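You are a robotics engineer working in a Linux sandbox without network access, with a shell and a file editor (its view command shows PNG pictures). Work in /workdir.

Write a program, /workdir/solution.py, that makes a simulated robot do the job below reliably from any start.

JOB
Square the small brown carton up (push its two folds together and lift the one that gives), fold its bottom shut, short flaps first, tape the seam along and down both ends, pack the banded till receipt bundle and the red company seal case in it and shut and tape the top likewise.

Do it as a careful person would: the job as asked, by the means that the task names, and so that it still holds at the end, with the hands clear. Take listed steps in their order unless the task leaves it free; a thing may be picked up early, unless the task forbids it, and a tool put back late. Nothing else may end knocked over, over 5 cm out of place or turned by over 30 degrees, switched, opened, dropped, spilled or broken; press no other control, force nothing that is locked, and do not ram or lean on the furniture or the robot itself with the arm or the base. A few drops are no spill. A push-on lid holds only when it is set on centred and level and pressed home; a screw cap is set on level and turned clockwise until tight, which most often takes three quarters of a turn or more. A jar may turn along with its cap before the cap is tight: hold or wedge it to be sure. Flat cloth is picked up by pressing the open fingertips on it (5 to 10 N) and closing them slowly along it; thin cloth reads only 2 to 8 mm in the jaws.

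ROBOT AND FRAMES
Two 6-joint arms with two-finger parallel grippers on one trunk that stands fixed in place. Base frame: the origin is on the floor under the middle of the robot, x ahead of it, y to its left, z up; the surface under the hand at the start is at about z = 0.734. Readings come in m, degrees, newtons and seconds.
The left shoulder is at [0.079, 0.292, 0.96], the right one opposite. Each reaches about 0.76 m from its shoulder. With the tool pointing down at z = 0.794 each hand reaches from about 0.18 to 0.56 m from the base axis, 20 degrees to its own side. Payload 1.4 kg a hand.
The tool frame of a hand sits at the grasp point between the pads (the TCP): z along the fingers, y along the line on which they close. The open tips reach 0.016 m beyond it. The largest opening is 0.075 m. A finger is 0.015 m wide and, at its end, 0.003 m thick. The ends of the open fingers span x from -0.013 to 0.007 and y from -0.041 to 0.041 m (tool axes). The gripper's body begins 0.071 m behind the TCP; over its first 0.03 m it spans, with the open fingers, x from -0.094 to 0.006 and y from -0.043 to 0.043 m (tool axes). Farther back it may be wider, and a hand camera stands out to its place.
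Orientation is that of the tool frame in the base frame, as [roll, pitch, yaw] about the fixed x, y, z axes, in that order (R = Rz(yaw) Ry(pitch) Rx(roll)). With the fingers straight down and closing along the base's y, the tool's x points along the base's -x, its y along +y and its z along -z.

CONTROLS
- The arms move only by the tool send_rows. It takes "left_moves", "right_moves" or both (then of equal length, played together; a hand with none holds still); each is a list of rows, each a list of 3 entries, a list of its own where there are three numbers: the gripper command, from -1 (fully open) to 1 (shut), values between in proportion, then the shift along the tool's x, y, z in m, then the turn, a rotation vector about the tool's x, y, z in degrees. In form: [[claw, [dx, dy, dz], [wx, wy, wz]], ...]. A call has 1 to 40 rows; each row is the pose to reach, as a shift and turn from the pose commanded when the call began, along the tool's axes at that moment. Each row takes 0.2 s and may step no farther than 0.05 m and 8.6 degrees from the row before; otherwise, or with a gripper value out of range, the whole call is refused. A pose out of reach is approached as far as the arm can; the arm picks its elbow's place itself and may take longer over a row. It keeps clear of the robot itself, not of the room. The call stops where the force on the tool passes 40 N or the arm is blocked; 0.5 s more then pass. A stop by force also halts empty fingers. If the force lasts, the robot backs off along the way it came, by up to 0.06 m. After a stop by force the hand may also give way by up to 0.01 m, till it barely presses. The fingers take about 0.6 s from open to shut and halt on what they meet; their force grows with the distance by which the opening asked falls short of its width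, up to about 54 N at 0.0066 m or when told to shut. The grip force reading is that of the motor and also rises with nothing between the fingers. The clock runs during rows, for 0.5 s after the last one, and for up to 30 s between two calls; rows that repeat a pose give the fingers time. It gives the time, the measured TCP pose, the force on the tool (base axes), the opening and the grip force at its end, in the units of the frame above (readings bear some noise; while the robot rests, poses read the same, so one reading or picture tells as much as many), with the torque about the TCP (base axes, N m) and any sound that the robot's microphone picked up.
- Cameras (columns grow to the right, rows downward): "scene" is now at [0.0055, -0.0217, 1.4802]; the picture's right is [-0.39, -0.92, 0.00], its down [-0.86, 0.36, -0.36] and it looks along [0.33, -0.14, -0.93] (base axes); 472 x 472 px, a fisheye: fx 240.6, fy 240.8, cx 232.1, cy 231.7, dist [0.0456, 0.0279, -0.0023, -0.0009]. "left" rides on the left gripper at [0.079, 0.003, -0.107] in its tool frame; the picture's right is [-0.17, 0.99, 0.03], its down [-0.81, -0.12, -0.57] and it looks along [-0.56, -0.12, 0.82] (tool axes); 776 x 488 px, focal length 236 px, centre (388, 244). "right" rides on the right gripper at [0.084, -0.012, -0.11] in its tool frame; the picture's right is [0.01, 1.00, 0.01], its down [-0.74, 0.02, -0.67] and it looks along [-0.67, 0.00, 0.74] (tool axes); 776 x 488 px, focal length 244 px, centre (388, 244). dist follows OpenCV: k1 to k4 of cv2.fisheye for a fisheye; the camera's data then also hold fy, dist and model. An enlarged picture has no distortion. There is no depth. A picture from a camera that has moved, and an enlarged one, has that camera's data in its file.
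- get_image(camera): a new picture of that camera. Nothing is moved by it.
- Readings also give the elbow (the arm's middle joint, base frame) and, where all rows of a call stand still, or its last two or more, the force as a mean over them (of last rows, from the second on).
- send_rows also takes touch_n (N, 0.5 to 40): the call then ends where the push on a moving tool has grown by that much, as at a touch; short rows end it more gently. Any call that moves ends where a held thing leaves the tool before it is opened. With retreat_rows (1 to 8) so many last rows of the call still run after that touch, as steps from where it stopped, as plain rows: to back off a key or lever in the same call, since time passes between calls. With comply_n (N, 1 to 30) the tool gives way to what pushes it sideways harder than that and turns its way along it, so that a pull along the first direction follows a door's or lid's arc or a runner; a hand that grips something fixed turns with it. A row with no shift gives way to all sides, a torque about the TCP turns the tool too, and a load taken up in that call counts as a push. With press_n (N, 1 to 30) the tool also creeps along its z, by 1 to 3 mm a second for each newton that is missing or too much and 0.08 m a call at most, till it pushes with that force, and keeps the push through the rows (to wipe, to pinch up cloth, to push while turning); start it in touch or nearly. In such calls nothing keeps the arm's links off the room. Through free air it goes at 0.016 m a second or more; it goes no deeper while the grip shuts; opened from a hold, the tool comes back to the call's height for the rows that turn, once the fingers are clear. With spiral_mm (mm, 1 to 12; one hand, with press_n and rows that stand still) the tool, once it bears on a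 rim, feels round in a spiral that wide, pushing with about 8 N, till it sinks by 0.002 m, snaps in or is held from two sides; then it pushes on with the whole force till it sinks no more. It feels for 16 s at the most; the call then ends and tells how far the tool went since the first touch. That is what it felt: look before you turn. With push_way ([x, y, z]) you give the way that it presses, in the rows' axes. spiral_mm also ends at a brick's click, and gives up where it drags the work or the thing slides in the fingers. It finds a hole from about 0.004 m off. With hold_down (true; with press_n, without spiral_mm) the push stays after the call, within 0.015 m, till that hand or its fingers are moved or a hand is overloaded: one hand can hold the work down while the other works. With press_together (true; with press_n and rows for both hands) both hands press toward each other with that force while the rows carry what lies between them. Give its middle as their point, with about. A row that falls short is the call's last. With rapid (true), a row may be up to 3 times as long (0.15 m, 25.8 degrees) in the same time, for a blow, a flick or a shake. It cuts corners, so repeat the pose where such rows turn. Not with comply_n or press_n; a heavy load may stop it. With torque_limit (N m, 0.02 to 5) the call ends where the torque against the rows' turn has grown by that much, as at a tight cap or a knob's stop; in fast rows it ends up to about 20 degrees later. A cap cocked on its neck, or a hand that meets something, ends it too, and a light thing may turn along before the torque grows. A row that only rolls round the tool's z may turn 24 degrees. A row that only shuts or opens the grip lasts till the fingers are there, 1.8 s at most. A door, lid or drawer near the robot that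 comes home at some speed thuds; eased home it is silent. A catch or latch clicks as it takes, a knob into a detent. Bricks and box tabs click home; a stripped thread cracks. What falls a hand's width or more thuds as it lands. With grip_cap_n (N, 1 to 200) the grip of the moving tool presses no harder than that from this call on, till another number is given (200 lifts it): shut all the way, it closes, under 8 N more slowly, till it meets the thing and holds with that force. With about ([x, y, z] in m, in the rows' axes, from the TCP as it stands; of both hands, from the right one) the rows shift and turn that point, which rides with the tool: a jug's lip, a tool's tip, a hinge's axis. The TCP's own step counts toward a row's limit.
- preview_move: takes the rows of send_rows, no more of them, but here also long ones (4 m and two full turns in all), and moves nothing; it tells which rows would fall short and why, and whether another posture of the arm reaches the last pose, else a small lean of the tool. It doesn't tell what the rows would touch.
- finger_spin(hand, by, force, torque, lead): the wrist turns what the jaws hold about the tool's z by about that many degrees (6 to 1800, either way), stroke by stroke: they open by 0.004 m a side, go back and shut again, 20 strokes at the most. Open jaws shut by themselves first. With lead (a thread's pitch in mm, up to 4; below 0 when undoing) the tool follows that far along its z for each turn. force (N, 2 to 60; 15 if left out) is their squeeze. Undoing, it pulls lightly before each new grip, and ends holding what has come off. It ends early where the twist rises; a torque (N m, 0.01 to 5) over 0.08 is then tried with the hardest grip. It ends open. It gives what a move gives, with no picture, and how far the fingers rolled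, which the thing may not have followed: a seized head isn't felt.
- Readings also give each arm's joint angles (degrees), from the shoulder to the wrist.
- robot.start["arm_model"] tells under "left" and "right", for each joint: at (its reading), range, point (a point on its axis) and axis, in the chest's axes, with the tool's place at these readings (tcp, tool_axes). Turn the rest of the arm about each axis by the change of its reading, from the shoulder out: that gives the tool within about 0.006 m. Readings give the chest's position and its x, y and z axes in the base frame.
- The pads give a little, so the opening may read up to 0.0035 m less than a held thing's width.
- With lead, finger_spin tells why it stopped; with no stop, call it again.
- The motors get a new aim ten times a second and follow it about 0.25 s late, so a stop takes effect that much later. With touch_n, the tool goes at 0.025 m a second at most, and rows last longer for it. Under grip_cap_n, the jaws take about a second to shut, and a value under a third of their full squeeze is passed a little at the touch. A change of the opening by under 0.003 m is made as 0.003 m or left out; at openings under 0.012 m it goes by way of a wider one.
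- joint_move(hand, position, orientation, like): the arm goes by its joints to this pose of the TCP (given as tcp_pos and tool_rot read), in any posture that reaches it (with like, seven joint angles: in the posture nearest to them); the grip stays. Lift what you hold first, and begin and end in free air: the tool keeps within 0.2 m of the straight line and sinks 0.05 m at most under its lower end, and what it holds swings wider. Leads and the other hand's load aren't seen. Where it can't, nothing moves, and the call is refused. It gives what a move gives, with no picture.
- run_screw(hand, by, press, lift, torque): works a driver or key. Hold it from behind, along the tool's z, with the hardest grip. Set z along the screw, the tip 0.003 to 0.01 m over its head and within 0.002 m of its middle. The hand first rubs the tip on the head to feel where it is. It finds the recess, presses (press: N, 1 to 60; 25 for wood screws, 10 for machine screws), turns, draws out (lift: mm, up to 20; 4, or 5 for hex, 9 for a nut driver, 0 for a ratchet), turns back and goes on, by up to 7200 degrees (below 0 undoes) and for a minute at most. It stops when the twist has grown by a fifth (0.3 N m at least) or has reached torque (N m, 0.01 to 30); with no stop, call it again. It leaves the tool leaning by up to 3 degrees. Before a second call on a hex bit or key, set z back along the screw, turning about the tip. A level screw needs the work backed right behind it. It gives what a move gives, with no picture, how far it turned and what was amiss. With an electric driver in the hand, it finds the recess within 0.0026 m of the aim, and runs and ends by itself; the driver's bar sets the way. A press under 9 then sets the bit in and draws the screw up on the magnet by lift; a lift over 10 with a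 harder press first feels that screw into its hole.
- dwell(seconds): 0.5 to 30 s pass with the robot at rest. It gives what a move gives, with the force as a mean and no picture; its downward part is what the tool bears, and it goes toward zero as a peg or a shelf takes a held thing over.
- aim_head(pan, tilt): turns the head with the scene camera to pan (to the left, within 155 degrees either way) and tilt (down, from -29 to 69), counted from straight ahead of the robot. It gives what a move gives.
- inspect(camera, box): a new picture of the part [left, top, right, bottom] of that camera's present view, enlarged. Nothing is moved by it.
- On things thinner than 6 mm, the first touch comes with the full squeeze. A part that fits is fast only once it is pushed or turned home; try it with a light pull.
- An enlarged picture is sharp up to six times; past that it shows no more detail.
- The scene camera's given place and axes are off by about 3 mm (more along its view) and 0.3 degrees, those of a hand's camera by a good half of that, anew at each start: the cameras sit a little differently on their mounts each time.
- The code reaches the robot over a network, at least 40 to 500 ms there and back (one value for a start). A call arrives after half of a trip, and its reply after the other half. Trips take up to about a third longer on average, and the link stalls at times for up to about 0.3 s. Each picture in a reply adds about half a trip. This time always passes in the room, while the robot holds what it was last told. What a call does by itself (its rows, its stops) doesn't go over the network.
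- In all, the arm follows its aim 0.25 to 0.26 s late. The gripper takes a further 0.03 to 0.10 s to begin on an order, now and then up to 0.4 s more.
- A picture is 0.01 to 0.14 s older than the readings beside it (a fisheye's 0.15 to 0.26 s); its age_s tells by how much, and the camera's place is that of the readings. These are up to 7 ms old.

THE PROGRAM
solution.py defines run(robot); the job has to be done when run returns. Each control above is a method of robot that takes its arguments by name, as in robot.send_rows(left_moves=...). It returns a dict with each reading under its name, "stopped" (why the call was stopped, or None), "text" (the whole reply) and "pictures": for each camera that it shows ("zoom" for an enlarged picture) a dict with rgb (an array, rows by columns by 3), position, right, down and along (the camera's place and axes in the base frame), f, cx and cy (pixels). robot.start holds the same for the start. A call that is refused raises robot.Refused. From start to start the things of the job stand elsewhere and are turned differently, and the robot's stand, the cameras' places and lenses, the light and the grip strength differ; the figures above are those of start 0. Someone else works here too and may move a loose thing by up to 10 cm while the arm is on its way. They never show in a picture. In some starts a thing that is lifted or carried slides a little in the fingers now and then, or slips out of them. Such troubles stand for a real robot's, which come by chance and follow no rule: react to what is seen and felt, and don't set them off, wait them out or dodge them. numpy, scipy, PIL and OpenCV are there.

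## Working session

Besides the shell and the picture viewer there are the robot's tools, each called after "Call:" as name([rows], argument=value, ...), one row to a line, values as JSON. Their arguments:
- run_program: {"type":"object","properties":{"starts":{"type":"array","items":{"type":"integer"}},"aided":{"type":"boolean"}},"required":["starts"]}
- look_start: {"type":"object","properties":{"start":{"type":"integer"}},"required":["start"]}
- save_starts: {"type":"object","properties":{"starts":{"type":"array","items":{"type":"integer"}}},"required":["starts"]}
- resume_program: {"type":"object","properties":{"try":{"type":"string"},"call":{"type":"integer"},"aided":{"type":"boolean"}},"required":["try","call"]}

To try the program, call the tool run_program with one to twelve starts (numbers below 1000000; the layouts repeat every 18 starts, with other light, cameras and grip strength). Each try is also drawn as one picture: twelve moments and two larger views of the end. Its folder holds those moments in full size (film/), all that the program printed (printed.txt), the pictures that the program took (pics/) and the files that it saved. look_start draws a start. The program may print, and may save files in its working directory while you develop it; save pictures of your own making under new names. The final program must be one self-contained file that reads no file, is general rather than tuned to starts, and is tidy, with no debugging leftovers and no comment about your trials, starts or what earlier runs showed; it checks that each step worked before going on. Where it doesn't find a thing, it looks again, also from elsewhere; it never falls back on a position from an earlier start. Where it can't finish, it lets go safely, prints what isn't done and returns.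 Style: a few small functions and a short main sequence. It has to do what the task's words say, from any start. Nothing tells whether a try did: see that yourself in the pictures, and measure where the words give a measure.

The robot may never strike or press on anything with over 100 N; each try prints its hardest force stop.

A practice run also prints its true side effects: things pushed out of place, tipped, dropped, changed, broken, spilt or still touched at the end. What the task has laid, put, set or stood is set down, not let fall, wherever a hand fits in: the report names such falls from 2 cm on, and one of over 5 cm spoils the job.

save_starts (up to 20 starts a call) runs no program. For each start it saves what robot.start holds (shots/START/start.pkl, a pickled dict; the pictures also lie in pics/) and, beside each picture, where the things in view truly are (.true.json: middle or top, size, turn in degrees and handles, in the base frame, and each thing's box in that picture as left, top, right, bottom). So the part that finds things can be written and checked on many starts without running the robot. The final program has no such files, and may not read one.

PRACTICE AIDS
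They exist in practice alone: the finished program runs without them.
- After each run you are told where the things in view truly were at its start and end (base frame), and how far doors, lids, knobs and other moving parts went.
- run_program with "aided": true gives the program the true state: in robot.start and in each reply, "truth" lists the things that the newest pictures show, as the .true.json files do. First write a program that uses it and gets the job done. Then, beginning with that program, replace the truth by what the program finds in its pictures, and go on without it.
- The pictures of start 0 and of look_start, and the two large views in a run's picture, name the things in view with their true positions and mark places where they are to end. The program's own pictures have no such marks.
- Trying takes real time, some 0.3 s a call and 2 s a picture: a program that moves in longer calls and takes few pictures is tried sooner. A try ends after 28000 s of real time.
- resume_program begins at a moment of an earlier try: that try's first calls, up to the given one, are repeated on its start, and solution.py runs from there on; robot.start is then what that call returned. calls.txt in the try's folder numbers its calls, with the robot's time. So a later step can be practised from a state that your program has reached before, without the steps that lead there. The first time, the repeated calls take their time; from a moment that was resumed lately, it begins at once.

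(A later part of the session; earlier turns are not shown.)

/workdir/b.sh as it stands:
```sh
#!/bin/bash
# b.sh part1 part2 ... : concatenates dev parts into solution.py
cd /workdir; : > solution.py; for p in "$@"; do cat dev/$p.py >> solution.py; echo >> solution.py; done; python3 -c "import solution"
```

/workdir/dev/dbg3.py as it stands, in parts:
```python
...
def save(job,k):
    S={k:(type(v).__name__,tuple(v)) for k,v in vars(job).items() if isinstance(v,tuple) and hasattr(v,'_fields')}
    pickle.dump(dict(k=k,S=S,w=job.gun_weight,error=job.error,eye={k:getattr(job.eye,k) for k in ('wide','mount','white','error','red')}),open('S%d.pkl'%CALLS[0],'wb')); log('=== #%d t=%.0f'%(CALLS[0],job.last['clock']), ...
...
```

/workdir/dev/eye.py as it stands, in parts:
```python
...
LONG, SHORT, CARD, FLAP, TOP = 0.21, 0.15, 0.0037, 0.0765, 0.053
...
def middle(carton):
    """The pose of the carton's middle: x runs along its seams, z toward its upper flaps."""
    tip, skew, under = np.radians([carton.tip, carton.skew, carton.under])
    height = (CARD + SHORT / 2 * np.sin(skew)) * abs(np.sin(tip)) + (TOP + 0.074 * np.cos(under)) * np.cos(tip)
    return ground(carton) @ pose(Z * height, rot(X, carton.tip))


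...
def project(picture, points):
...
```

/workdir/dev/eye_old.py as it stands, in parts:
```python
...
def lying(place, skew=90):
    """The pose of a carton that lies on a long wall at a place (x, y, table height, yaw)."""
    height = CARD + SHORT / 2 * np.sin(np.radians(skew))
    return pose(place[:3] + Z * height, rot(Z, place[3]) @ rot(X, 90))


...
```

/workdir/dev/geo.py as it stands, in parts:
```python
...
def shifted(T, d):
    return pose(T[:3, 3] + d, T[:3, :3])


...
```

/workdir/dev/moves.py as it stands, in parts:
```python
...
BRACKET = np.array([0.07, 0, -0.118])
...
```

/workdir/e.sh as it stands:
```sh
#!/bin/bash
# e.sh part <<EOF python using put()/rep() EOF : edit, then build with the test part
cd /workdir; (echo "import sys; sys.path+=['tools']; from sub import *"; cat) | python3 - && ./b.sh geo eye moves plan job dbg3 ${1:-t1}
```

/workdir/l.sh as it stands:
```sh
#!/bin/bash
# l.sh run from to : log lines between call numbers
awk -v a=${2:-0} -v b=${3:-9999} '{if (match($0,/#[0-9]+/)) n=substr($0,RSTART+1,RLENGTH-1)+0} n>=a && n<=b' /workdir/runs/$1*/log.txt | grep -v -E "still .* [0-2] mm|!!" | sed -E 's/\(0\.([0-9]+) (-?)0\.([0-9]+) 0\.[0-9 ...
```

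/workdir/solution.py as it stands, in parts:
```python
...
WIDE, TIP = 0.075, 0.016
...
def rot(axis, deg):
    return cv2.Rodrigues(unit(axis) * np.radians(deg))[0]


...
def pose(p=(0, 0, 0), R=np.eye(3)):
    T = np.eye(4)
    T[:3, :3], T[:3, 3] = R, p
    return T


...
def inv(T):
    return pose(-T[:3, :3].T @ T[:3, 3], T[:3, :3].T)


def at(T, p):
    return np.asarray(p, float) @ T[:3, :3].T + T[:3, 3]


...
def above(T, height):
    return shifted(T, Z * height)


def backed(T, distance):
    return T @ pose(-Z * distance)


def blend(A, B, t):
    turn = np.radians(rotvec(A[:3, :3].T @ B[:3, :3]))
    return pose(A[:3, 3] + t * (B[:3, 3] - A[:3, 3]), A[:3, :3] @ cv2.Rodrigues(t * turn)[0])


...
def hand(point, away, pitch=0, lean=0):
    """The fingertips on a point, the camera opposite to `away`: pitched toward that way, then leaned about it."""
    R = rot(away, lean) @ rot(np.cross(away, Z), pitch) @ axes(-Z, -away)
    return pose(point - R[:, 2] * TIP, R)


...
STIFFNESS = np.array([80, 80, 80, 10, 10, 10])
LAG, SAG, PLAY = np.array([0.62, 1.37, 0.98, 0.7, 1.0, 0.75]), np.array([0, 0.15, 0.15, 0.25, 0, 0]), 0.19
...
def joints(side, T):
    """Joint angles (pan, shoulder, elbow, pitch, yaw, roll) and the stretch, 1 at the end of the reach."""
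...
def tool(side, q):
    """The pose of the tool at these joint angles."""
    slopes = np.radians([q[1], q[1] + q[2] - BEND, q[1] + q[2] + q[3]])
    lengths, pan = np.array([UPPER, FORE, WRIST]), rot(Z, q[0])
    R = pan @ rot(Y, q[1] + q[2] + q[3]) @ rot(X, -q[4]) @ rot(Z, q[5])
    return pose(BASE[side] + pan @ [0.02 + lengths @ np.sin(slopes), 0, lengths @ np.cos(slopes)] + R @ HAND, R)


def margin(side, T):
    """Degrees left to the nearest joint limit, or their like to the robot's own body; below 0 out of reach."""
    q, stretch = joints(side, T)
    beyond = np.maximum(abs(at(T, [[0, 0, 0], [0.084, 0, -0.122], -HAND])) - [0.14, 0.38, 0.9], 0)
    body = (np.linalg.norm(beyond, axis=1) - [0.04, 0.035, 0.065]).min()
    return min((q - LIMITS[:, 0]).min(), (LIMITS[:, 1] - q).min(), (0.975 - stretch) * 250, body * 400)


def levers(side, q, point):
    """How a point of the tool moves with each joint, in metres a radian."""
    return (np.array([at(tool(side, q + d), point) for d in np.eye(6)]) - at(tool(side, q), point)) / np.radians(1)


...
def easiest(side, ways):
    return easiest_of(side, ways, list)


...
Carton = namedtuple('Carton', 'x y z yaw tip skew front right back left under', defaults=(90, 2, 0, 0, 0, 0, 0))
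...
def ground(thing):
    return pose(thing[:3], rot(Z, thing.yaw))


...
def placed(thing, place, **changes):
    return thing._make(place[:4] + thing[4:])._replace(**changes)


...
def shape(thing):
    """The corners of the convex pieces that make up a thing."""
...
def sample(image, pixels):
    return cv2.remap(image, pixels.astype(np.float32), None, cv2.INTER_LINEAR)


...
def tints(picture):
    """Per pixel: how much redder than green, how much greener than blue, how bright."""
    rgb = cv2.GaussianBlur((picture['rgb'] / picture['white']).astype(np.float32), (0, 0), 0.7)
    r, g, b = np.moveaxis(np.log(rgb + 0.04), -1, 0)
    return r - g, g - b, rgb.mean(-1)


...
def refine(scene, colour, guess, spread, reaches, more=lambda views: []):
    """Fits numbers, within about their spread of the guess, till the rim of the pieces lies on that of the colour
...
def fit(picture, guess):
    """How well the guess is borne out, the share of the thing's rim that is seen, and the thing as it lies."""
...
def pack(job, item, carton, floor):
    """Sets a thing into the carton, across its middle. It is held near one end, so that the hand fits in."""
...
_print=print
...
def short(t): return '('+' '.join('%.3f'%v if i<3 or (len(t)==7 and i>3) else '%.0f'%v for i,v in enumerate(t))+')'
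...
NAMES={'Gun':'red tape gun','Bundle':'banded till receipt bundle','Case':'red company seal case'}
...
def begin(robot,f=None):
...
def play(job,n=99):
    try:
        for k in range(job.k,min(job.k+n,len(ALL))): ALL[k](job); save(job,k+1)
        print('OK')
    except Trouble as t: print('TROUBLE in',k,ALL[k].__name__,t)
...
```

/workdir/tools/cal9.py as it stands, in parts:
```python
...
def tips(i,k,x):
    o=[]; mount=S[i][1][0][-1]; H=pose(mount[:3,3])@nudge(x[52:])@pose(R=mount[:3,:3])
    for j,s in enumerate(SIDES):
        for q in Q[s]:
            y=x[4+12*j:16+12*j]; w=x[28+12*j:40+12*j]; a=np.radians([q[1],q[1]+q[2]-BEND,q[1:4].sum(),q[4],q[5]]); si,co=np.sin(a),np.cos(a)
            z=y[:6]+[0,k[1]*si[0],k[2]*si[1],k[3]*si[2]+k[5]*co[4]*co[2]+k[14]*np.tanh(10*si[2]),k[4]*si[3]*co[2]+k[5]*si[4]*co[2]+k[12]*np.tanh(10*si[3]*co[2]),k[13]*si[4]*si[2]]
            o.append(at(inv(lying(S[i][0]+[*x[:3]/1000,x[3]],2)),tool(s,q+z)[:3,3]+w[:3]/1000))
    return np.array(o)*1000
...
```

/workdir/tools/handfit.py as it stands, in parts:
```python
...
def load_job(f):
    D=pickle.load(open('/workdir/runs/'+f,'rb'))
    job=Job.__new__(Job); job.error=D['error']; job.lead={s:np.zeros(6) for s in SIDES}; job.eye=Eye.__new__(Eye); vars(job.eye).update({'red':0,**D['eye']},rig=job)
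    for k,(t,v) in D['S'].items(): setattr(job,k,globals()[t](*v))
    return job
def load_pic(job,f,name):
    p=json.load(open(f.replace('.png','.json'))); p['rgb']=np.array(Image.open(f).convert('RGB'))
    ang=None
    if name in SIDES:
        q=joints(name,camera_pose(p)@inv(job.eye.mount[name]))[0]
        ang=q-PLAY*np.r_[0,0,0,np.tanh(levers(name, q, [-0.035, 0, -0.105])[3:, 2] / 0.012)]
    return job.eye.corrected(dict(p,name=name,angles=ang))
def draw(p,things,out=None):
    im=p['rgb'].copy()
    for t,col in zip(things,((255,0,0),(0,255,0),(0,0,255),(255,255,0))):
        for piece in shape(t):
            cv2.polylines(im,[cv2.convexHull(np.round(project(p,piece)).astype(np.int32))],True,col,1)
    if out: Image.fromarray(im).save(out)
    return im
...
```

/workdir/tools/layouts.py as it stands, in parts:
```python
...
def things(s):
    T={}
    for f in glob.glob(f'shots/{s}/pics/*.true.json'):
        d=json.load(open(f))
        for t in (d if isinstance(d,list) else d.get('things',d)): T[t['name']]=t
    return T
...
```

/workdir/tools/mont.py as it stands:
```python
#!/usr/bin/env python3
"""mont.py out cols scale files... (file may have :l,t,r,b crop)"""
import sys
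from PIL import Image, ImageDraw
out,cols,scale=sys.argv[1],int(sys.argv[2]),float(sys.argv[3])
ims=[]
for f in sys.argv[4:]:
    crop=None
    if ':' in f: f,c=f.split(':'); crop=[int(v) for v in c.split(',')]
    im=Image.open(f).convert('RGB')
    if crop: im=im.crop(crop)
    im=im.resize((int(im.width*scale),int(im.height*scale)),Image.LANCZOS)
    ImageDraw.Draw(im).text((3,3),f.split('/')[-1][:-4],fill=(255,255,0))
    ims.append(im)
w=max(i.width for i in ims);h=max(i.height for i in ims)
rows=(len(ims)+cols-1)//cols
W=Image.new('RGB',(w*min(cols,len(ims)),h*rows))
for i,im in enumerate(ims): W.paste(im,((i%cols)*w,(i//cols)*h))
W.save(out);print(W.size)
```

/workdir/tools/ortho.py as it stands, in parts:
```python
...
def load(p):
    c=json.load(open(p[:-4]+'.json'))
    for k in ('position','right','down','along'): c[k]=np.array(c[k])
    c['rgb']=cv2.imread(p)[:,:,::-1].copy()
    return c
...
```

```bash
cd /workdir && cat > tools/tips.py <<'E'
import sys; sys.path[:0]=['/workdir','/workdir/tools']
from solution import *
from solution import _print
# tips.py run from to x y z yaw : fingertips in that frame, with force from joint deflection
J=pickle.load(open(glob.glob('runs/%s*/J.pkl'%sys.argv[1])[0],'rb')); x,y,z,yaw=map(float,sys.argv[4:8]); R=rot(Z,yaw); M=inv(pose([x,y,z],R))
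for n,s,b,c,r,lead,st,F,op,goal,wh in J:
    if int(sys.argv[2])<=n<=int(sys.argv[3]):
        L=levers(s,r,Z*TIP)@R; tau=STIFFNESS*np.radians(c+SAG-r)
        fr=STIFFNESS*np.radians(LAG); mv=np.clip((r-b)/.3,-1,1); tau2=tau-fr*mv; w=1/(fr*(1-.7*abs(mv)))
        f=np.linalg.lstsq(L*w[:,None],tau2*w,rcond=None)[0]
        _print(n,s[0],st[-2],'q',r.round().astype(int),'tip',(at(M@wh,Z*TIP)*1000).round(1),'goal',(at(M@goal,Z*TIP)*1000).round().astype(int),'z',(M@wh)[:3,2].round(2),'F',f.round().astype(int),'op%.1f'%(op*1e3))
E
python3 tools/tips.py 076_start4 96 102 .452 -.221 .742 -87;  ./l.sh 076_start8 84 108;  ./l.sh 076_start12 84 112; tools/mont.py /tmp/m.png 3 1 $(ls -v runs/076_start4/pics/*zoom.png | sed -n '14,16p')
```

```text
96 l swing q [-29  47  78  35 -28 -28] tip [-194.7   -2.9   83.8] goal [-197    1   84] z [ 0.57 -0.01 -0.82] F [-1  1  2] op0.0
96 r swing q [-35  57  68  66  57 -31] tip [202.4  -1.   83.3] goal [201  -2  86] z [-0.71  0.42 -0.57] F [1 0 1] op5.3
98 l square q [-29  54  81  23 -28 -28] tip [-193.7   -3.    13.5] goal [-197    1   14] z [ 0.57 -0.01 -0.82] F [-1  0  1] op0.0
98 r square q [-36  65  70  57  57 -32] tip [201.3  -2.6  12.4] goal [201  -2  16] z [-0.71  0.42 -0.56] F [1 0 1] op5.3
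99 l square q [-33  58  77  16 -33 -32] tip [-137.5   -4.1   25.5] goal [-136   -3   29] z [ 0.68 -0.01 -0.73] F [-2  0  3] op0.0
99 r square q [-31  65  76  56  61 -27] tip [142.4 -16.9   9.8] goal [139 -18  11] z [-0.79  0.35 -0.5 ] F [ 0 -2  1] op5.3
100 l square q [-34  58  75  15 -35 -33] tip [-117.6   -4.9   39.1] goal [-117   -4   41] z [ 0.72 -0.01 -0.7 ] F [-1  0  1] op0.0
100 r square q [-30  59  77  64  61 -27] tip [132.6 -21.4  57.5] goal [134 -19  63] z [-0.81  0.32 -0.48] F [1 0 1] op5.3
101 l square q [-32  61  82  -1 -40 -40] tip [-121.1   -1.6   11.7] goal [-120   -3   10] z [ 0.8 -0.  -0.6] F [ 3  0 -2] op0.0
101 r square q [-11  28 112  23  54   9] tip [  2.  -16.6 117.5] goal [  2 -15 119] z [-0.71  0.37 -0.59] F [1 0 1] op5.3
102 l square q [-27  49  83  24 -33 -30] tip [-189.9    0.5   60.1] goal [-189    1   64] z [ 0.64 -0.   -0.77] F [-1 -1  2] op0.0
102 r square q [-33  44  67  76  58 -27] tip [177.3  -1.1 186.2] goal [175  -2 189] z [-0.71  0.43 -0.56] F [0 0 0] op5.3
 #88 see 0.98 (469 -136 -93 90 2 0 0 0 0 0) | 
 #93 see 0.99 (449 -134 -107 90 2 0 0 0 0 0) | 
 #98 see 0.99 (440 -126 -103 90 2 0 0 0 0 0) | 
 #107 see 0.90 (437 -133 -102 90 64 0 0 0 0 0) | 
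=== #107 t=261 2 stand
 #108 see 0.96 (437 -133 -102 90 64 0 0 0 0 0) | 
 #88 see 1.00 (434 -097 -97 90 2 0 0 0 0 0) | 
 #98 see 0.70 (435 -112 -98 90 64 0 0 0 0 0) | 
=== #98 t=200 2 stand
 #99 see 0.75 (435 -112 -98 90 64 0 0 0 0 0) | 
 #109 see 0.87 (429 -126 -44 0 55 -1 1 -7 1 0) | 
=== #109 t=225 3 make_true
 #110 see 0.87 (429 -127 -44 0 55 -1 1 -7 1 0) | 
(1416, 472)
```

View /tmp/m.png

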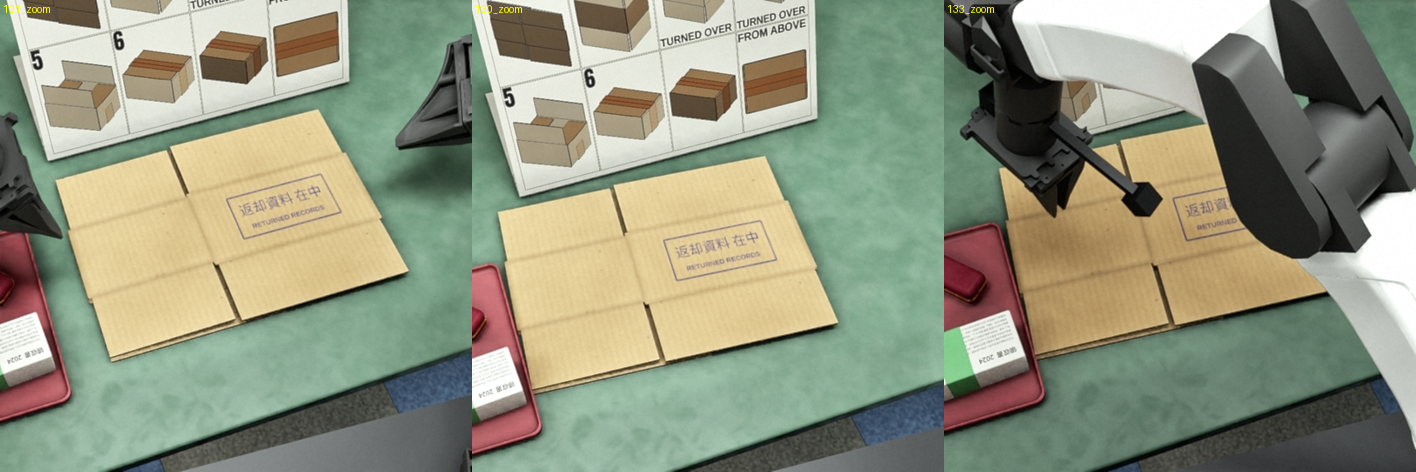

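```bash
cd /workdir && python3 tools/tips.py 076_start8 252 260 .424 -.113 .735 -45 | grep ' l '; python3 tools/tips.py 076_start12 243 251 .427 -.119 .735 -45 | grep ' l '; tools/mont.py /tmp/m.png 2 1 $(ls -v runs/076_start8/pics/*zoom.png | tail -n 23 | head -1) $(ls -v runs/076_start12/pics/*zoom.png | tail -n 23 | head -1)
```

```text
252 l swing q [-3 37 77 54  0 -7] tip [-224.4  319.5  129.3] goal [-226  321  129] z [ 0.12  0.13 -0.98] F [0 0 0] op75.0
254 l pack q [-3 45 88 36  0 -7] tip [-225.6  318.8   29.4] goal [-226  321   29] z [ 0.12  0.13 -0.99] F [0 0 0] op75.0
255 l take q [-3 45 87 36  0 -7] tip [-226.   320.    29.3] goal [-226  321   29] z [ 0.12  0.13 -0.98] F [ 0  0 -6] op54.2
256 l pack q [-3 28 70 71  0 -7] tip [-251.1  295.9  222. ] goal [-250  296  226] z [ 0.11  0.12 -0.99] F [0 0 1] op54.1
257 l swing q [-40  36  60  69 -11 -86] tip [-60.5   4.3 233.3] goal [-55   4 234] z [ 0.25 -0.16 -0.95] F [1 0 1] op54.1
259 l swing q [-2 28 70 72  0 -7] tip [-254.2  297.6  222. ] goal [-250  296  226] z [ 0.1   0.12 -0.99] F [1 0 1] op54.1
243 l swing q [  0  24  96  51   8 -61] tip [-279.8  299.3  128.6] goal [-281  301  129] z [-0.04  0.17 -0.99] F [0 0 0] op74.4
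245 l pack q [  0  34 106  31   8 -61] tip [-280.9  298.9   29.2] goal [-281  301   29] z [-0.04  0.17 -0.98] F [0 0 0] op74.4
246 l take q [  0  34 106  31   8 -61] tip [-281.2  298.6   28.7] goal [-281  301   29] z [-0.04  0.17 -0.98] F [ 0  1 -5] op51.6
247 l pack q [ -5  18  83  72   9 -66] tip [-272.7  265.6  225.9] goal [-273  267  226] z [-0.05  0.17 -0.98] F [0 0 0] op51.6
248 l swing q [-41  36  59  67 -10 -89] tip [-57.6   5.6 231.6] goal [-56   3 234] z [ 0.26 -0.15 -0.95] F [0 0 1] op51.6
250 l swing q [ -4  17  84  72   9 -66] tip [-276.9  264.9  222.5] goal [-273  267  226] z [-0.05  0.16 -0.99] F [0 0 2] op51.6
(944, 472)
```

View /tmp/m.png

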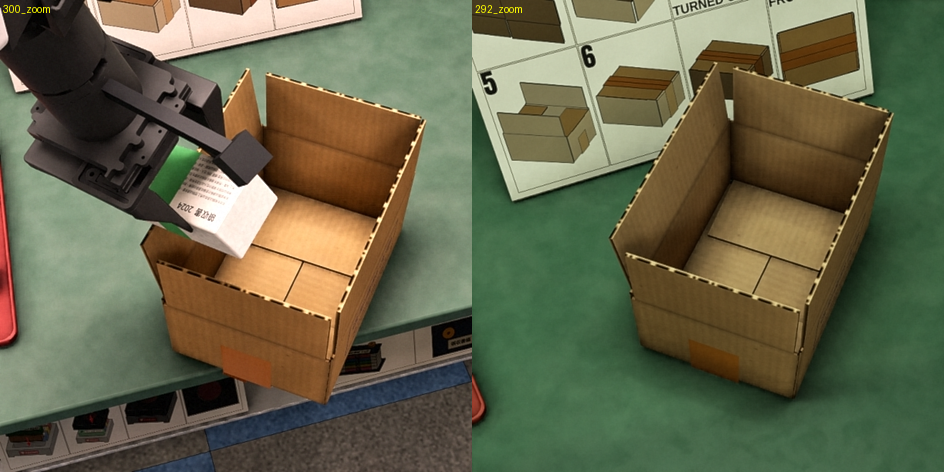

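```bash
cd /workdir && cat > dev/t1.py <<'E'
def run(robot): play(begin(robot,'076_start8/S244.pkl'))
E
./e.sh <<'E'
rep('moves',"""        T, push = hand(fold + [-out - 0.002, 0, 0.003 + up], Y, pitch, -np.interp(skew, [30, 110], [35, 52])), push * X
""","""        T = hand(fold + [-out - 0.002, 0, 0.003 + up], Y, pitch, -np.interp(skew, [30, 110], [35, 52]))
        push = push * X - Z * (0.4 * force + 0.5 * weight)
""","""    tilts = sorted(""","""    def aloft(T, slack):
        T = pose(T[:3, 3], tool('left', joints('left', T)[0] - [0, 0, 0, slack, 0, 0])[:3, :3])
        return [above(T, carton.z + 0.21 - at(T @ inv(pick), shape(item)[0])[:, 2].min())]

    tilts = sorted(""","""    hover, pick, lifted = easiest('left', ([above(T, 0.1), T, backed(T, 0.2)] for T in picks))
    over, place = easiest('left', ([backed(T, 0.2), T] for T in map(inside, range(0, 29, 4))))
""","""    hover, pick = easiest('left', ([backed(T, 0.08), T] for T in picks))
    mouth, place = easiest('left', ([backed(T, 0.15), T] for T in map(inside, range(0, 29, 4))))
    lifted, over = (easiest('left', (aloft(T, slack) for slack in range(0, 31, 5)))[0] for T in (hover, mouth))
""","job.move(left=lifted, speed=0.1)","job.move(left=[hover, lifted], speed=0.1)","[lifted, pick], speed","[lifted, hover, pick], speed","job.move(left=place, speed=0.06)","job.move(left=[mouth, place], speed=0.06)","job.move(left=over, speed=0.1)","job.move(left=[mouth, over], speed=0.1)")
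E
cat tools/layouts.py | head -20; cat > tools/drypack.py <<'E'
import sys; sys.path[:0]=['/workdir','/workdir/tools']
from solution import *
from solution import _print
from layouts import things
class R(Rehearsal):
    def move(s,left=None,right=None,**k):
        s.ways.append(np.reshape(left,(-1,4,4)))
for n in range(18):
    T=things(n); o='%2d'%n
    for K,fl in ((Bundle,.0074),(Case,.05)):
        t=T[NAMES[K.__name__]]; it=K(*t['centre'][:2],.738,t['yaw']); r=R(-99); r.ways=[]; c=Carton(.43,-.12,.734,-46,0,90,under=90); pack(r,it,c,fl)
        hover,pick,(_,lifted),over,(mouth,place)=r.ways[0][0],r.ways[1][0],r.ways[2],r.ways[3][0],r.ways[4]
        low=min(at(tool('left',q)@inv(pick),shape(it)[0])[:,2].min() for q in np.linspace(joints('left',lifted)[0],joints('left',over)[0],9))-.734
        ext=np.vstack([at(inv(ground(c))@blend(a,b,t)@inv(pick),shape(it)[0]) for a,b in ((over,mouth),(mouth,place)) for t in np.linspace(0,1,9)]); ext=ext[ext[:,2]<.185]
        o+=' | %s ease %s low %.3f up %s s%.0f v%.0f %.0f z%.0f'%(np.round(it[:2],2),[int(margin('left',U)) for U in (hover,pick,lifted,over,mouth,place)],low,(inv(ground(c))@place@inv(pick))[:2,2].round(2),ext[:,0].min()*1e3,ext[:,1].min()*1e3,ext[:,1].max()*1e3,ext[:,2].min()*1e3-fl*1e3)
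    _print(o)
E
python3 tools/drypack.py
```

```text
import json,glob,numpy as np,cv2,sys
sys.path.insert(0,'tools'); from ortho import *
S=.0032
def things(s):
    T={}
    for f in glob.glob(f'shots/{s}/pics/*.true.json'):
        d=json.load(open(f))
        for t in (d if isinstance(d,list) else d.get('things',d)): T[t['name']]=t
    return T
def px(p): return np.stack([(0.55-p[...,1])/S,(0.95-p[...,0])/S],-1).astype(np.int32)
def rect(c,yaw,x0,x1,y0,y1):
    a=np.radians(yaw); R=np.array([[np.cos(a),-np.sin(a)],[np.sin(a),np.cos(a)]])
    return np.array([[x0,y0],[x1,y0],[x1,y1],[x0,y1]])@R.T+c[:2]
if __name__=='__main__':
  ims=[]
  for s in range(18):
    o=ortho(load(f'shots/{s}/pics/000_scene.png'),0.73,s=S); T=things(s); o=(o*.75).astype(np.uint8)
    for x in (.2,.4,.6): cv2.line(o,(0,int((0.95-x)/S)),(500,int((0.95-x)/S)),(200,200,200),1)
    for y in (-0.3,0,0.3): cv2.line(o,(int((0.55-y)/S),0),(int((0.55-y)/S),400),(200,200,200),1)
    for n,t in T.items():
 0 | [0.49 0.18] ease [18, 26, 15, 16, 13, 14] low 0.202 up [-0.27  0.17] s-69 v-69 86 z-10 | [0.58 0.12] ease [16, 12, 13, 17, 20, 19] low 0.210 up [-0.07  0.  ] s-60 v-50 67 z7
 1 | [0.62 0.16] ease [22, 14, 17, 16, 13, 14] low 0.178 up [-0.64  0.16] s-73 v-70 85 z-10 | [0.52 0.1 ] ease [16, 19, 10, 10, 20, 19] low 0.210 up [-0.32  0.34] s-58 v-53 68 z-23
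 2 | [0.46 0.19] ease [27, 25, 12, 10, 13, 14] low 0.181 up [-0.28  0.  ] s-67 v-65 85 z5 | [0.36 0.22] ease [31, 48, 14, 16, 20, 19] low 0.198 up [-0.34  0.  ] s-59 v-50 67 z1
 3 | [0.53 0.18] ease [24, 28, 14, 12, 13, 14] low 0.209 up [-0.26  0.34] s-65 v-72 85 z-23 | [0.62 0.2 ] ease [22, 16, 16, 14, 20, 19] low 0.210 up [-0.26  0.64] s-55 v-54 63 z-42
 4 | [0.34 0.08] ease [23, 39, 13, 10, 13, 14] low 0.193 up [-0.28  0.  ] s-67 v-65 85 z5 | [0.45 0.08] ease [23, 21, 11, 16, 20, 19] low 0.184 up [-0.34  0.  ] s-59 v-50 67 z1
 5 | [0.42 0.17] ease [16, 32, 14, 10, 13, 14] low 0.206 up [-0.28  0.  ] s-67 v-65 85 z5 | [0.52 0.22] ease [12, 19, 13, 13, 20, 19] low 0.203 up [-0.34  0.17] s-60 v-52 67 z-11
 6 | [0.49 0.04] ease [14, 18, 16, 11, 13, 14] low 0.210 up [-0.14  0.  ] s-66 v-65 85 z9 | [0.6  0.02] ease [22, 10, 10, 12, 20, 19] low 0.184 up [-0.69  0.16] s-65 v-53 68 z-12
 7 | [0.5  0.19] ease [17, 25, 14, 16, 13, 14] low 0.206 up [-0.27  0.17] s-69 v-69 86 z-10 | [0.46 0.06] ease [11, 18, 13, 13, 20, 19] low 0.209 up [-0.34  0.17] s-60 v-52 67 z-11
 8 | [0.52 0.28] ease [10, 19, 18, 16, 13, 14] low 0.205 up [-0.27  0.17] s-69 v-69 86 z-10 | [0.51 0.18] ease [13, 21, 16, 16, 20, 19] low 0.186 up [-0.34  0.  ] s-59 v-50 67 z1
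 9 | [0.44 0.27] ease [23, 21, 10, 10, 13, 14] low 0.182 up [-0.28  0.  ] s-67 v-65 85 z5 | [0.35 0.26] ease [25, 22, 17, 16, 20, 19] low 0.194 up [-0.34  0.  ] s-59 v-51 67 z1
10 | [0.55 0.36] ease [21, 24, 13, 11, 13, 14] low 0.210 up [-0.14  0.  ] s-66 v-65 85 z9 | [0.44 0.35] ease [28, 43, 14, 16, 20, 19] low 0.190 up [-0.34  0.  ] s-59 v-50 67 z1
11 | [0.65 0.31] ease [27, 18, 11, 17, 13, 14] low 0.205 up [-0.08  0.64] s-73 v-75 78 z-42 | [0.52 0.32] ease [23, 25, 16, 16, 20, 19] low 0.184 up [-0.34  0.  ] s-59 v-50 67 z1
12 | [0.46 0.32] ease [19, 35, 12, 10, 13, 14] low 0.208 up [-0.28  0.  ] s-67 v-65 85 z5 | [0.37 0.34] ease [38, 52, 10, 16, 20, 19] low 0.207 up [-0.34  0.  ] s-59 v-50 67 z1
13 | [0.46 0.12] ease [21, 30, 16, 16, 13, 14] low 0.202 up [-0.27  0.17] s-69 v-69 86 z-10 | [0.54 0.19] ease [11, 17, 15, 16, 20, 19] low 0.210 up [-0.34  0.  ] s-59 v-50 67 z1
14 | [0.44 0.27] ease [14, 30, 13, 10, 13, 14] low 0.199 up [-0.28  0.  ] s-67 v-65 85 z5 | [0.45 0.16] ease [19, 17, 10, 16, 20, 19] low 0.207 up [-0.34  0.  ] s-59 v-50 67 z1
15 | [0.55 0.15] ease [16, 18, 16, 12, 13, 14] low 0.209 up [-0.26  0.34] s-65 v-72 85 z-23 | [0.53 0.08] ease [13, 14, 16, 10, 20, 19] low 0.210 up [-0.32  0.34] s-58 v-53 68 z-23
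16 | [0.37 0.15] ease [29, 46, 13, 10, 13, 14] low 0.190 up [-0.28  0.  ] s-67 v-65 85 z5 | [0.46 0.12] ease [24, 31, 13, 13, 20, 19] low 0.207 up [-0.34  0.17] s-60 v-52 67 z-11
17 | [0.57 0.04] ease [13, 10, 16, 17, 13, 14] low 0.205 up [-0.21  0.64] s-69 v-74 75 z-45 | [0.56 0.12] ease [11, 12, 15, 17, 20, 19] low 0.207 up [-0.3  0.5] s-59 v-54 68 z-33
```

```bash
cd /workdir && ./e.sh <<'E'
rep('moves',"""        return ground(carton) @ above(T, max(0, 0.183 - at(T, BRACKET)[2]))
""","""        T = above(T, max(0, 0.183 - at(T, BRACKET)[2]))
        return ground(carton) @ [shifted(T, lying[:3, 2] * 0.15 + Y * 0.007), T]
""","([backed(T, 0.15), T] for T in map(inside, range(0, 29, 4))))","map(inside, range(0, 29, 4)))","carton.z + 0.21 -","carton.z + 0.225 -")
E
python3 tools/drypack.py | cut -c1-200 | sed -n '2p;7p;12p;18p'
```

```text
 1 | [0.62 0.16] ease [22, 14, 13, 13, 14, 14] low 0.193 up [-0.64  0.16] s-74 v-70 68 z-10 | [0.52 0.1 ] ease [16, 19, 15, 17, 21, 19] low 0.225 up [-0.32  0.34] s-59 v-53 52 z-23
 6 | [0.49 0.04] ease [14, 18, 12, 17, 14, 14] low 0.224 up [-0.14  0.  ] s-67 v-65 66 z9 | [0.6  0.02] ease [22, 10, 17, 10, 21, 19] low 0.197 up [-0.69  0.16] s-66 v-53 52 z-12
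11 | [0.65 0.31] ease [27, 18, 16, 14, 14, 14] low 0.222 up [-0.08  0.64] s-68 v-75 59 z-42 | [0.52 0.32] ease [23, 25, 12, 13, 21, 19] low 0.199 up [-0.34  0.  ] s-59 v-50 51 z1
17 | [0.57 0.04] ease [13, 10, 12, 14, 14, 14] low 0.220 up [-0.21  0.64] s-69 v-74 56 z-45 | [0.56 0.12] ease [11, 12, 11, 14, 21, 19] low 0.222 up [-0.3  0.5] s-60 v-54 49 z-33
```

Call:
resume_program(try="076_start8", call=244, aided=true)

```text
start 8: the program ran to its end; ended at 1563 s after 320 calls; force stops 0; side effects: none; picture: runs/077_start8/film.png
truly, at the start (base frame, m): small brown carton middle [0.522, -0.103, 0.735], turned -100.0 degrees; banded till receipt bundle middle [0.523, 0.275, 0.758], turned 1.0 degrees; small brown carton inside top [0.478, -0.095, 0.811], turned -100.0 degrees; red company seal case middle [0.507, 0.179, 0.751], turned -95.0 degrees; small brown carton right bottom flap middle [0.406, -0.265, 0.737], turned to -0.0 degrees (shut 90.0, open 0.0); small brown carton back bottom flap middle [0.407, -0.234, 0.744], turned to 0.0 degrees (shut 90.0, open 0.0); small brown carton back wall middle [0.495, -0.25, 0.744], turned to 178.0 degrees (shut 90.0, open 0.0); red tape gun middle [0.561, -0.521, 0.762], turned -3.0 degrees
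truly, at the end (base frame, m): small brown carton middle [0.492, -0.069, 0.785], turned -45.0 degrees; red tape gun middle [0.45, -0.587, 0.762], turned 30.0 degrees
truly, parts that move: small brown carton right bottom flap turns from 90 (shut) to 0 (open) degrees: -0 at the start, -0.6 to 160.7 on the way, 89.7 at the end; small brown carton back bottom flap turns from 90 (shut) to 0 (open) degrees: 0 at the start, -13.2 to 90.3 on the way, 90 at the end; small brown carton back wall turns from 90 (shut) to 0 (open) degrees: 178 at the start, 45.4 to 178 on the way, 92.6 at the end; small brown carton front bottom flap turns from 90 (shut) to 0 (open) degrees: 0 at the start, -1.4 to 90.3 on the way, 90 at the end; small brown carton left bottom flap turns from 90 (shut) to 0 (open) degrees: 0 at the start, 0 to 162.3 on the way, 89.7 at the end; small brown carton left wall turns from 90 (shut) to 0 (open) degrees: 2 at the start, 2 to 134.6 on the way, 87.4 at the end; small brown carton front top flap turns from 90 (shut) to 0 (open) degrees: 0 at the start, -13.3 to 90.3 on the way, 90.3 at the end; small brown carton back top flap turns from 90 (shut) to 0 (open) degrees: 0 at the start, -0.9 to 90.3 on the way, 90.2 at the end
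#564 TROUBLE in 12 tape_seam 5 tries have failed
```

```bash
cd /workdir && ./l.sh 077 | grep -v heard
```

```text
 #253 see 0.71 (519 274 1 0.122 0.052 0.041) | ([0.523, 0.275, 0.758], 1.0, 0)
 #254 see 0.92 (424 -113 -45 0 90 0 0 -10 -2 90) | 
 #266 see 0.89 (424 -113 -46 0 90 0 0 -10 -3 90) | 
 lane 0.51
 #270 see 0.91 (499 178 85 0.091 0.033 0.028) | ([0.507, 0.179, 0.751], -95.0, 0)
 #271 see 0.90 (423 -113 -46 0 90 0 0 -10 -2 90) | 
 #283 see 0.91 (423 -113 -46 0 90 0 0 -10 -2 90) | 
 lane 0.58
=== #284 t=734 10 fold_short_flaps
 #285 see 0.90 (424 -113 -46 0 90 0 0 -10 -3 90) | 
 #294 see 0.94 (424 -123 -48 0 90 0 0 -10 20 90) | 
 #303 see 0.91 (432 -117 -49 0 90 1 18 -11 20 90) | 
 tips [-95. -22. 9.] [ 94. -24. 7.] aim [-95. -22. 14.]
=== #309 t=806 11 fold_long_flaps
 #310 see 0.93 (430 -114 -49 0 90 0 89 -10 90 90) | 
 #319 see 0.89 (430 -122 -46 0 90 1 88 18 90 90) | 
 #328 see 0.93 (432 -124 -45 0 90 17 87 18 90 90) | 
 tips [-24. 25. 48.] [-22. -22. 52.] aim [-22. 27. 53.]
=== #334 t=881 12 tape_seam
 #335 see 0.89 (435 -581 30) | ([0.444, -0.586, 0.762], 29.0, 0)
 #336 see 0.87 (431 -124 -45 0 90 40 86 48 90 90) | 
 weight 5.3 r e[-12 1 -27] F[-1 1 -8]
 weight 5.6 r e[-12 1 -29] F[ 0 0 -9]
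 #349 hand 0.78 (432 -123 -45 0 90 45 86 50 90 90) [-0. 1. 0.] l e[-1 0 1] F[0 1 5] BTF=44 FTF=48 LTF=89 RTF=89 RW=87 [ 0.44 -0.124 0.785] y-45.0
 #351 hand 0.48 (431 -123 -45 0 90 42 85 48 90 90) [-0. -0. 0.] l e[ 45 -56 61] F[ 1 0 16] BTF=90 FTF=90 LTF=90 RTF=90 RW=87 [ 0.44 -0.124 0.785] y-45.0
 #375 see 0.84 (431 -123 -45 0 90 79 90 85 90 90) | 
 lane [0.44 0.42 0.39 0.46 0.45 0.49 0.54 0.55 0.6 0.63 0.63 0.69 0.72 0.72 0.75 0.78 0.81 0.82 0.85 0.85 0.86 0.88 0.92]
 lane [-0.1 0.59 0.49]
 #381 see 0.90 (443 -574 30) | ([0.451, -0.579, 0.762], 30.0, 0)
 #382 see 0.88 (431 -123 -45 0 90 77 90 82 90 90) | 
 weight 5.6 r e[-14 1 -28] F[-1 1 -9]
 weight 5.5 r e[-13 0 -29] F[-1 0 -9]
 #395 hand 0.78 (433 -123 -45 0 90 86 90 89 90 90) [1. 2. 0.] l e[-1 0 1] F[1 1 3] BTF=90 FTF=90 LTF=90 RTF=90 RW=87 [ 0.44 -0.124 0.785] y-45.0
 #397 hand 0.52 (431 -124 -45 0 90 77 90 82 90 90) [-0. -0. 0.] l e[ 36 -47 60] F[ 0 1 19] BTF=90 FTF=90 LTF=90 RTF=90 RW=87 [ 0.44 -0.124 0.785] y-45.0
 #421 see 0.87 (431 -124 -45 0 90 77 90 82 90 90) | 
 lane [0.4 0.41 0.39 0.46 0.46 0.48 0.53 0.58 0.6 0.63 0.64 0.68 0.71 0.74 0.75 0.79 0.81 0.81 0.86 0.85 0.85 0.88 0.91]
 lane [-0.13 0.6 0.53]
 #427 see 0.88 (437 -578 31) | ([0.445, -0.583, 0.762], 30.0, 0)
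 #428 see 0.87 (431 -124 -45 0 90 77 90 82 90 90) | 
 weight 5.5 r e[-13 1 -28] F[ -1 0 -10]
 weight 5.6 r e[-13 1 -29] F[ -1 1 -10]
 #441 hand 0.78 (433 -123 -45 0 90 86 90 89 90 90) [1. 2. 0.] l e[0 0 2] F[0 0 4] BTF=90 FTF=90 LTF=90 RTF=90 RW=87 [ 0.44 -0.124 0.785] y-45.0
 #443 hand 0.52 (431 -124 -45 0 90 77 90 83 90 90) [ 0. -0. 0.] l e[ 37 -47 60] F[-1 2 19] BTF=90 FTF=90 LTF=90 RTF=90 RW=87 [ 0.44 -0.124 0.785] y-45.0
 #467 see 0.87 (431 -123 -45 0 90 77 90 82 90 90) | 
 lane [0.43 0.37 0.41 0.46 0.46 0.49 0.53 0.57 0.58 0.64 0.65 0.68 0.71 0.73 0.75 0.78 0.83 0.82 0.84 0.86 0.85 0.87 0.9 ]
 lane [-0.13 0.6 0.55]
 #473 see 0.90 (435 -577 31) | ([0.443, -0.582, 0.762], 30.0, 0)
 #474 see 0.87 (431 -123 -45 0 90 77 90 82 90 90) | 
 weight 5.4 r e[-13 1 -27] F[ 0 1 -10]
 weight 5.3 r e[-12 1 -27] F[-1 0 -9]
 #487 hand 0.80 (433 -123 -45 0 90 86 90 89 90 90) [1. 2. 0.] l e[0 0 0] F[0 1 2] BTF=90 FTF=90 LTF=90 RTF=90 RW=87 [ 0.44 -0.126 0.785] y-45.0
 #489 hand 0.57 (431 -124 -45 0 90 77 90 82 90 90) [ 0. -0. 0.] l e[ 38 -46 61] F[-1 3 19] BTF=90 FTF=90 LTF=90 RTF=90 RW=87 [ 0.44 -0.126 0.785] y-45.0
 #513 see 0.87 (431 -124 -45 0 90 77 90 82 90 90) | 
 lane [0.41 0.39 0.38 0.45 0.45 0.49 0.53 0.55 0.58 0.63 0.66 0.68 0.71 0.73 0.75 0.78 0.8 0.83 0.85 0.85 0.85 0.87 0.91]
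 lane [-0.12 0.66 0.59]
 #519 see 0.89 (441 -581 31) | ([0.449, -0.586, 0.762], 30.0, 0)
 #520 see 0.88 (431 -124 -45 0 90 77 90 82 90 90) | 
 weight 5.3 r e[-12 0 -27] F[ 0 1 -9]
 weight 5.5 r e[-11 0 -29] F[ 0 0 -9]
 #533 hand 0.81 (434 -123 -45 0 90 86 90 89 90 90) [1. 2. 0.] l e[0 0 1] F[2 0 4] BTF=90 FTF=90 LTF=90 RTF=90 RW=87 [ 0.44 -0.126 0.785] y-45.0
 #535 hand 0.53 (431 -124 -45 0 90 77 90 83 90 90) [-0. -0. 0.] l e[ 37 -47 61] F[-1 1 20] BTF=90 FTF=90 LTF=90 RTF=90 RW=87 [ 0.44 -0.126 0.785] y-45.0
 #559 see 0.87 (432 -124 -45 0 90 77 91 82 90 90) | 
 lane [0.48 0.37 0.4 0.45 0.46 0.48 0.53 0.57 0.58 0.63 0.63 0.67 0.72 0.73 0.72 0.76 0.81 0.83 0.86 0.84 0.86 0.87 0.93]
 lane [-0.17 0.59 0.61]
#564 TROUBLE in 12 tape_seam 5 tries have failed
```

```bash
cd /workdir; rm -f /tmp/m.png; cat > /tmp/a.py <<'E'
import sys; sys.path[:0]=['/workdir','/workdir/tools']
from handfit import *
job=load_job('076_start8/S244.pkl'); out=[]
for f,c in ((sorted(glob.glob('runs/077_start8/pics/*_right.png'))[0],Carton(.431,-.123,.735,-45,0,90,90,90,90,90,90)),(sorted(glob.glob('runs/076_start8/pics/*_right.png'))[-1],Carton(.430,-.122,.735,-45,0,87,90,90,90,90,0))):
    p=load_pic(job,f,'right'); im=p['rgb'].copy()
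    for d in (.012,.025,.038):
        for v in (0,-.045,.045): cv2.circle(im,project(p,at(middle(c),[.107,v,TOP-d])).round().astype(int),2,(0,0,255),-1)
    out.append(im)
Image.fromarray(np.hstack(out)).save('/tmp/m.png')
E
python3 /tmp/a.py
```

```text
(no output)
```

View /tmp/m.png

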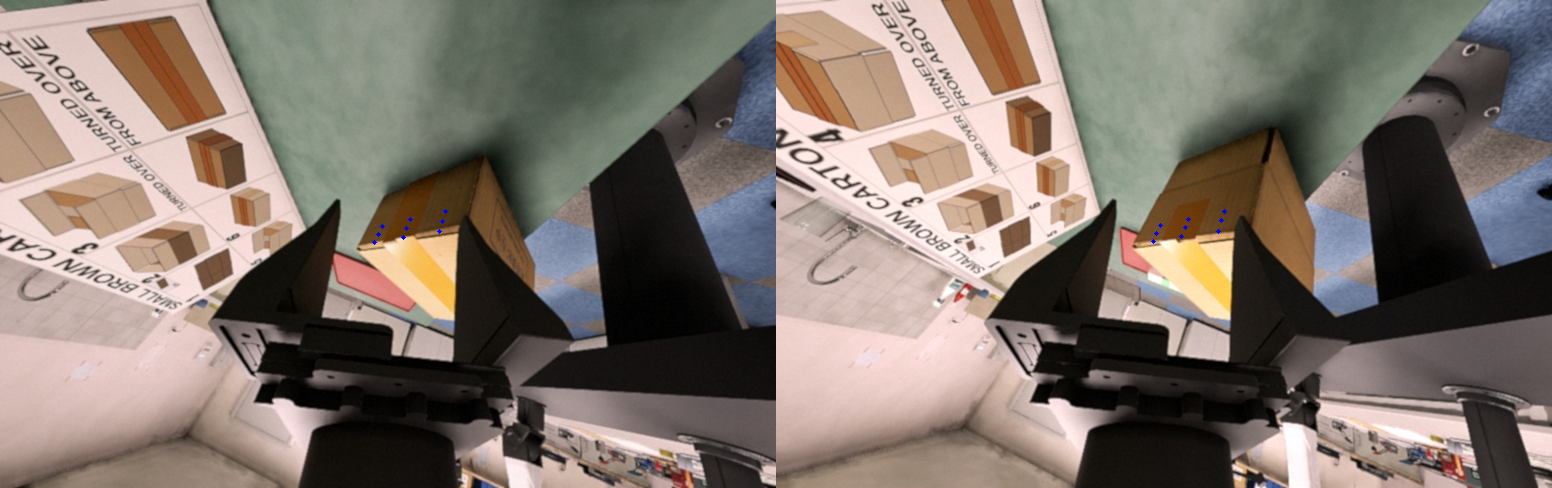

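```bash
cd /workdir && ./e.sh all <<'E'
rep('job',"        lanes = at(middle(carton), np.add(points","        seen = placed(carton, fit(picture, carton)[2])\n        lanes = at(middle(seen), np.add(points","for down in (0.012, 0.025, 0.038)","for down in (0.014, 0.026, 0.038)")
E
cat > /tmp/a.py <<'E'
import sys; sys.path[:0]=['/workdir','/workdir/tools']
from handfit import *
from solution import _print
job=load_job('076_start8/S244.pkl'); out=[]
for f,c in ((sorted(glob.glob('runs/077_start8/pics/*_right.png'))[0],Carton(.431,-.123,.735,-45,0,90,79,90,85,90,90)),(sorted(glob.glob('runs/076_start8/pics/*_right.png'))[-1],Carton(.430,-.122,.735,-45,0,87,82,85,85,90,0))):
    p=load_pic(job,f,'right'); s,sh,t=fit(p,c); _print(sh,short(t))
    for d in np.arange(0,.06,.004): _print('%.3f'%d,sample(tints(p)[1],project(p,at(middle(placed(c,t)),[[[.107,v,TOP-d] for v in (0,-.045,.045)]]))).round(2),end='; ')
    _print()
E
python3 /tmp/a.py
```

```text
0.7115384615384616 (0.432 -0.125 0.735 -46 0 90 79 90 88 90 90)
0.000 [[0.27 0.34 0.36]]; 0.004 [[0.26 0.33 0.35]]; 0.008 [[0.26 0.5  0.38]]; 0.012 [[0.52 0.44 0.57]]; 0.016 [[1.21 0.62 0.61]]; 0.020 [[1.25 0.68 0.62]]; 0.024 [[1.26 0.67 0.64]]; 0.028 [[1.26 0.71 0.63]]; 0.032 [[1.19 0.7  0.63]]; 0.036 [[1.17 0.7  0.64]]; 0.040 [[1.2  0.69 0.65]]; 0.044 [[1.23 0.67 0.66]]; 0.048 [[1.23 0.67 0.63]]; 0.052 [[1.2  0.71 0.65]]; 0.056 [[1.16 0.69 0.65]]; 
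0.7922077922077922 (0.430 -0.122 0.735 -46 0 88 82 85 88 90 0)
0.000 [[0.36 0.43 0.25]]; 0.004 [[0.4  0.4  0.36]]; 0.008 [[0.71 0.4  0.38]]; 0.012 [[1.11 0.64 0.45]]; 0.016 [[1.16 0.62 0.59]]; 0.020 [[1.18 0.64 0.61]]; 0.024 [[1.18 0.67 0.61]]; 0.028 [[1.24 0.67 0.6 ]]; 0.032 [[1.19 0.67 0.6 ]]; 0.036 [[1.22 0.67 0.62]]; 0.040 [[1.26 0.67 0.63]]; 0.044 [[1.25 0.66 0.62]]; 0.048 [[1.24 0.66 0.62]]; 0.052 [[1.29 0.67 0.62]]; 0.056 [[1.31 0.66 0.63]]; 
```

```bash
cd /workdir && cat > /tmp/b.py <<'E'
import sys; sys.path[:0]=['/workdir','/workdir/tools']
from handfit import *
from solution import _print
job=load_job('076_start8/S244.pkl'); out=[]
for f,c in ((sorted(glob.glob('runs/077_start8/pics/*_right.png'))[0],Carton(.431,-.123,.735,-45,0,90,90,90,90,90,90)),(sorted(glob.glob('runs/076_start8/pics/*_right.png'))[-1],Carton(.430,-.122,.735,-45,0,87,90,90,90,90,0))):
    p=load_pic(job,f,'right'); x,sh=refine(lambda x:([p],shape(c._make(x))),brown,np.array(c),[.01,.01,.01,3]+[0]*7,(12,8,6,5)); t=c._make(x); _print(sh,short(t))
    _print([float(sample(tints(p)[1],project(p,at(middle(t),[[[.107,0,TOP-d]]])))[0,0].round(1)).__round__(1) for d in np.arange(0,.07,.004)])
    out.append(cv2.resize(draw(p,[t])[120:330,340:560],None,fx=2.5,fy=2.5,interpolation=cv2.INTER_CUBIC))
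Image.fromarray(np.hstack(out)).save('/tmp/m.png')
E
python3 /tmp/b.py
```

```text
0.6994535519125683 (0.436 -0.129 0.734 -46 0 90 90 90 90 90 90)
[0.2, 0.3, 1.0, 1.3, 1.2, 1.3, 1.3, 1.3, 1.2, 1.2, 1.2, 1.2, 1.1, 1.1, 1.2, 1.2, 1.2, 1.3]
0.8 (0.430 -0.121 0.734 -46 0 87 90 90 90 90 0)
[0.4, 0.4, 0.8, 1.1, 1.2, 1.2, 1.2, 1.2, 1.2, 1.2, 1.3, 1.2, 1.2, 1.3, 1.3, 1.2, 1.0, 0.7]
```

View /tmp/m.png

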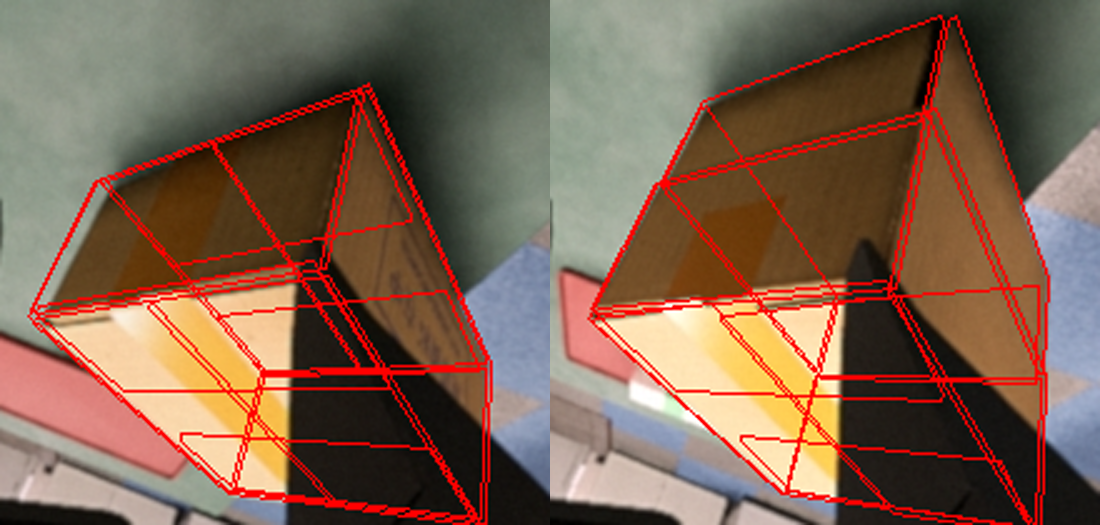

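```bash
cd /workdir && cat > /tmp/b.py <<'E'
import sys; sys.path[:0]=['/workdir','/workdir/tools']
from handfit import *
from solution import _print
out=[]
for run,S in (('076_start8','S225'),('076_start12',None)):
    S=S or sorted((int(f.split('/S')[1][:-4]),f.split('/')[-1][:-4]) for f in glob.glob(f'runs/{run}/S*.pkl'))[6][1]
    job=load_job(f'{run}/{S}.pkl'); r=sorted(glob.glob(f'runs/{run}/pics/*_right.png'))[-1]; f=[g for g in sorted(glob.glob(f'runs/{run}/pics/*_zoom.png')) if g<r][-1]
    for g,name,s in ((f,'scene',-1),(r,'right',1)):
        p=load_pic(job,g,name); t=placed(job.carton,fit(p,job.carton)[2])
        P=np.array([[[.107*s,v,TOP-d] for v in np.arange(-.09,.09,.0005)] for d in np.arange(-.02,.13,.0005)])
        im=sample(p['rgb'],project(p,at(middle(t),P))); im=np.clip(im*(1.2 if s<0 else 2.),0,255).astype(np.uint8)
        for d in range(0,101,10): cv2.line(im,(0,40+2*d),(25 if d%50 else 60,40+2*d),(0,0,255),1)
        out.append(im)
Image.fromarray(np.hstack(out)).save('/tmp/m.png')
E
python3 /tmp/b.py; ./l.sh 076_start8 196 220 | grep heard | tr '\n' ';';  ./l.sh 076_start12 186 212 | grep heard | tr '\n' ';'
```

```text
 heard rip, rip; heard rip, rip; heard rip, rip, rip, rip, rip, rip; heard rip, rip; heard rip; heard rip; heard rip; heard snap; heard rip, rip; heard rip; heard rip, rip, rip, rip, rip, rip; heard rip, rip; heard rip; heard rip, rip; heard snap;
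```

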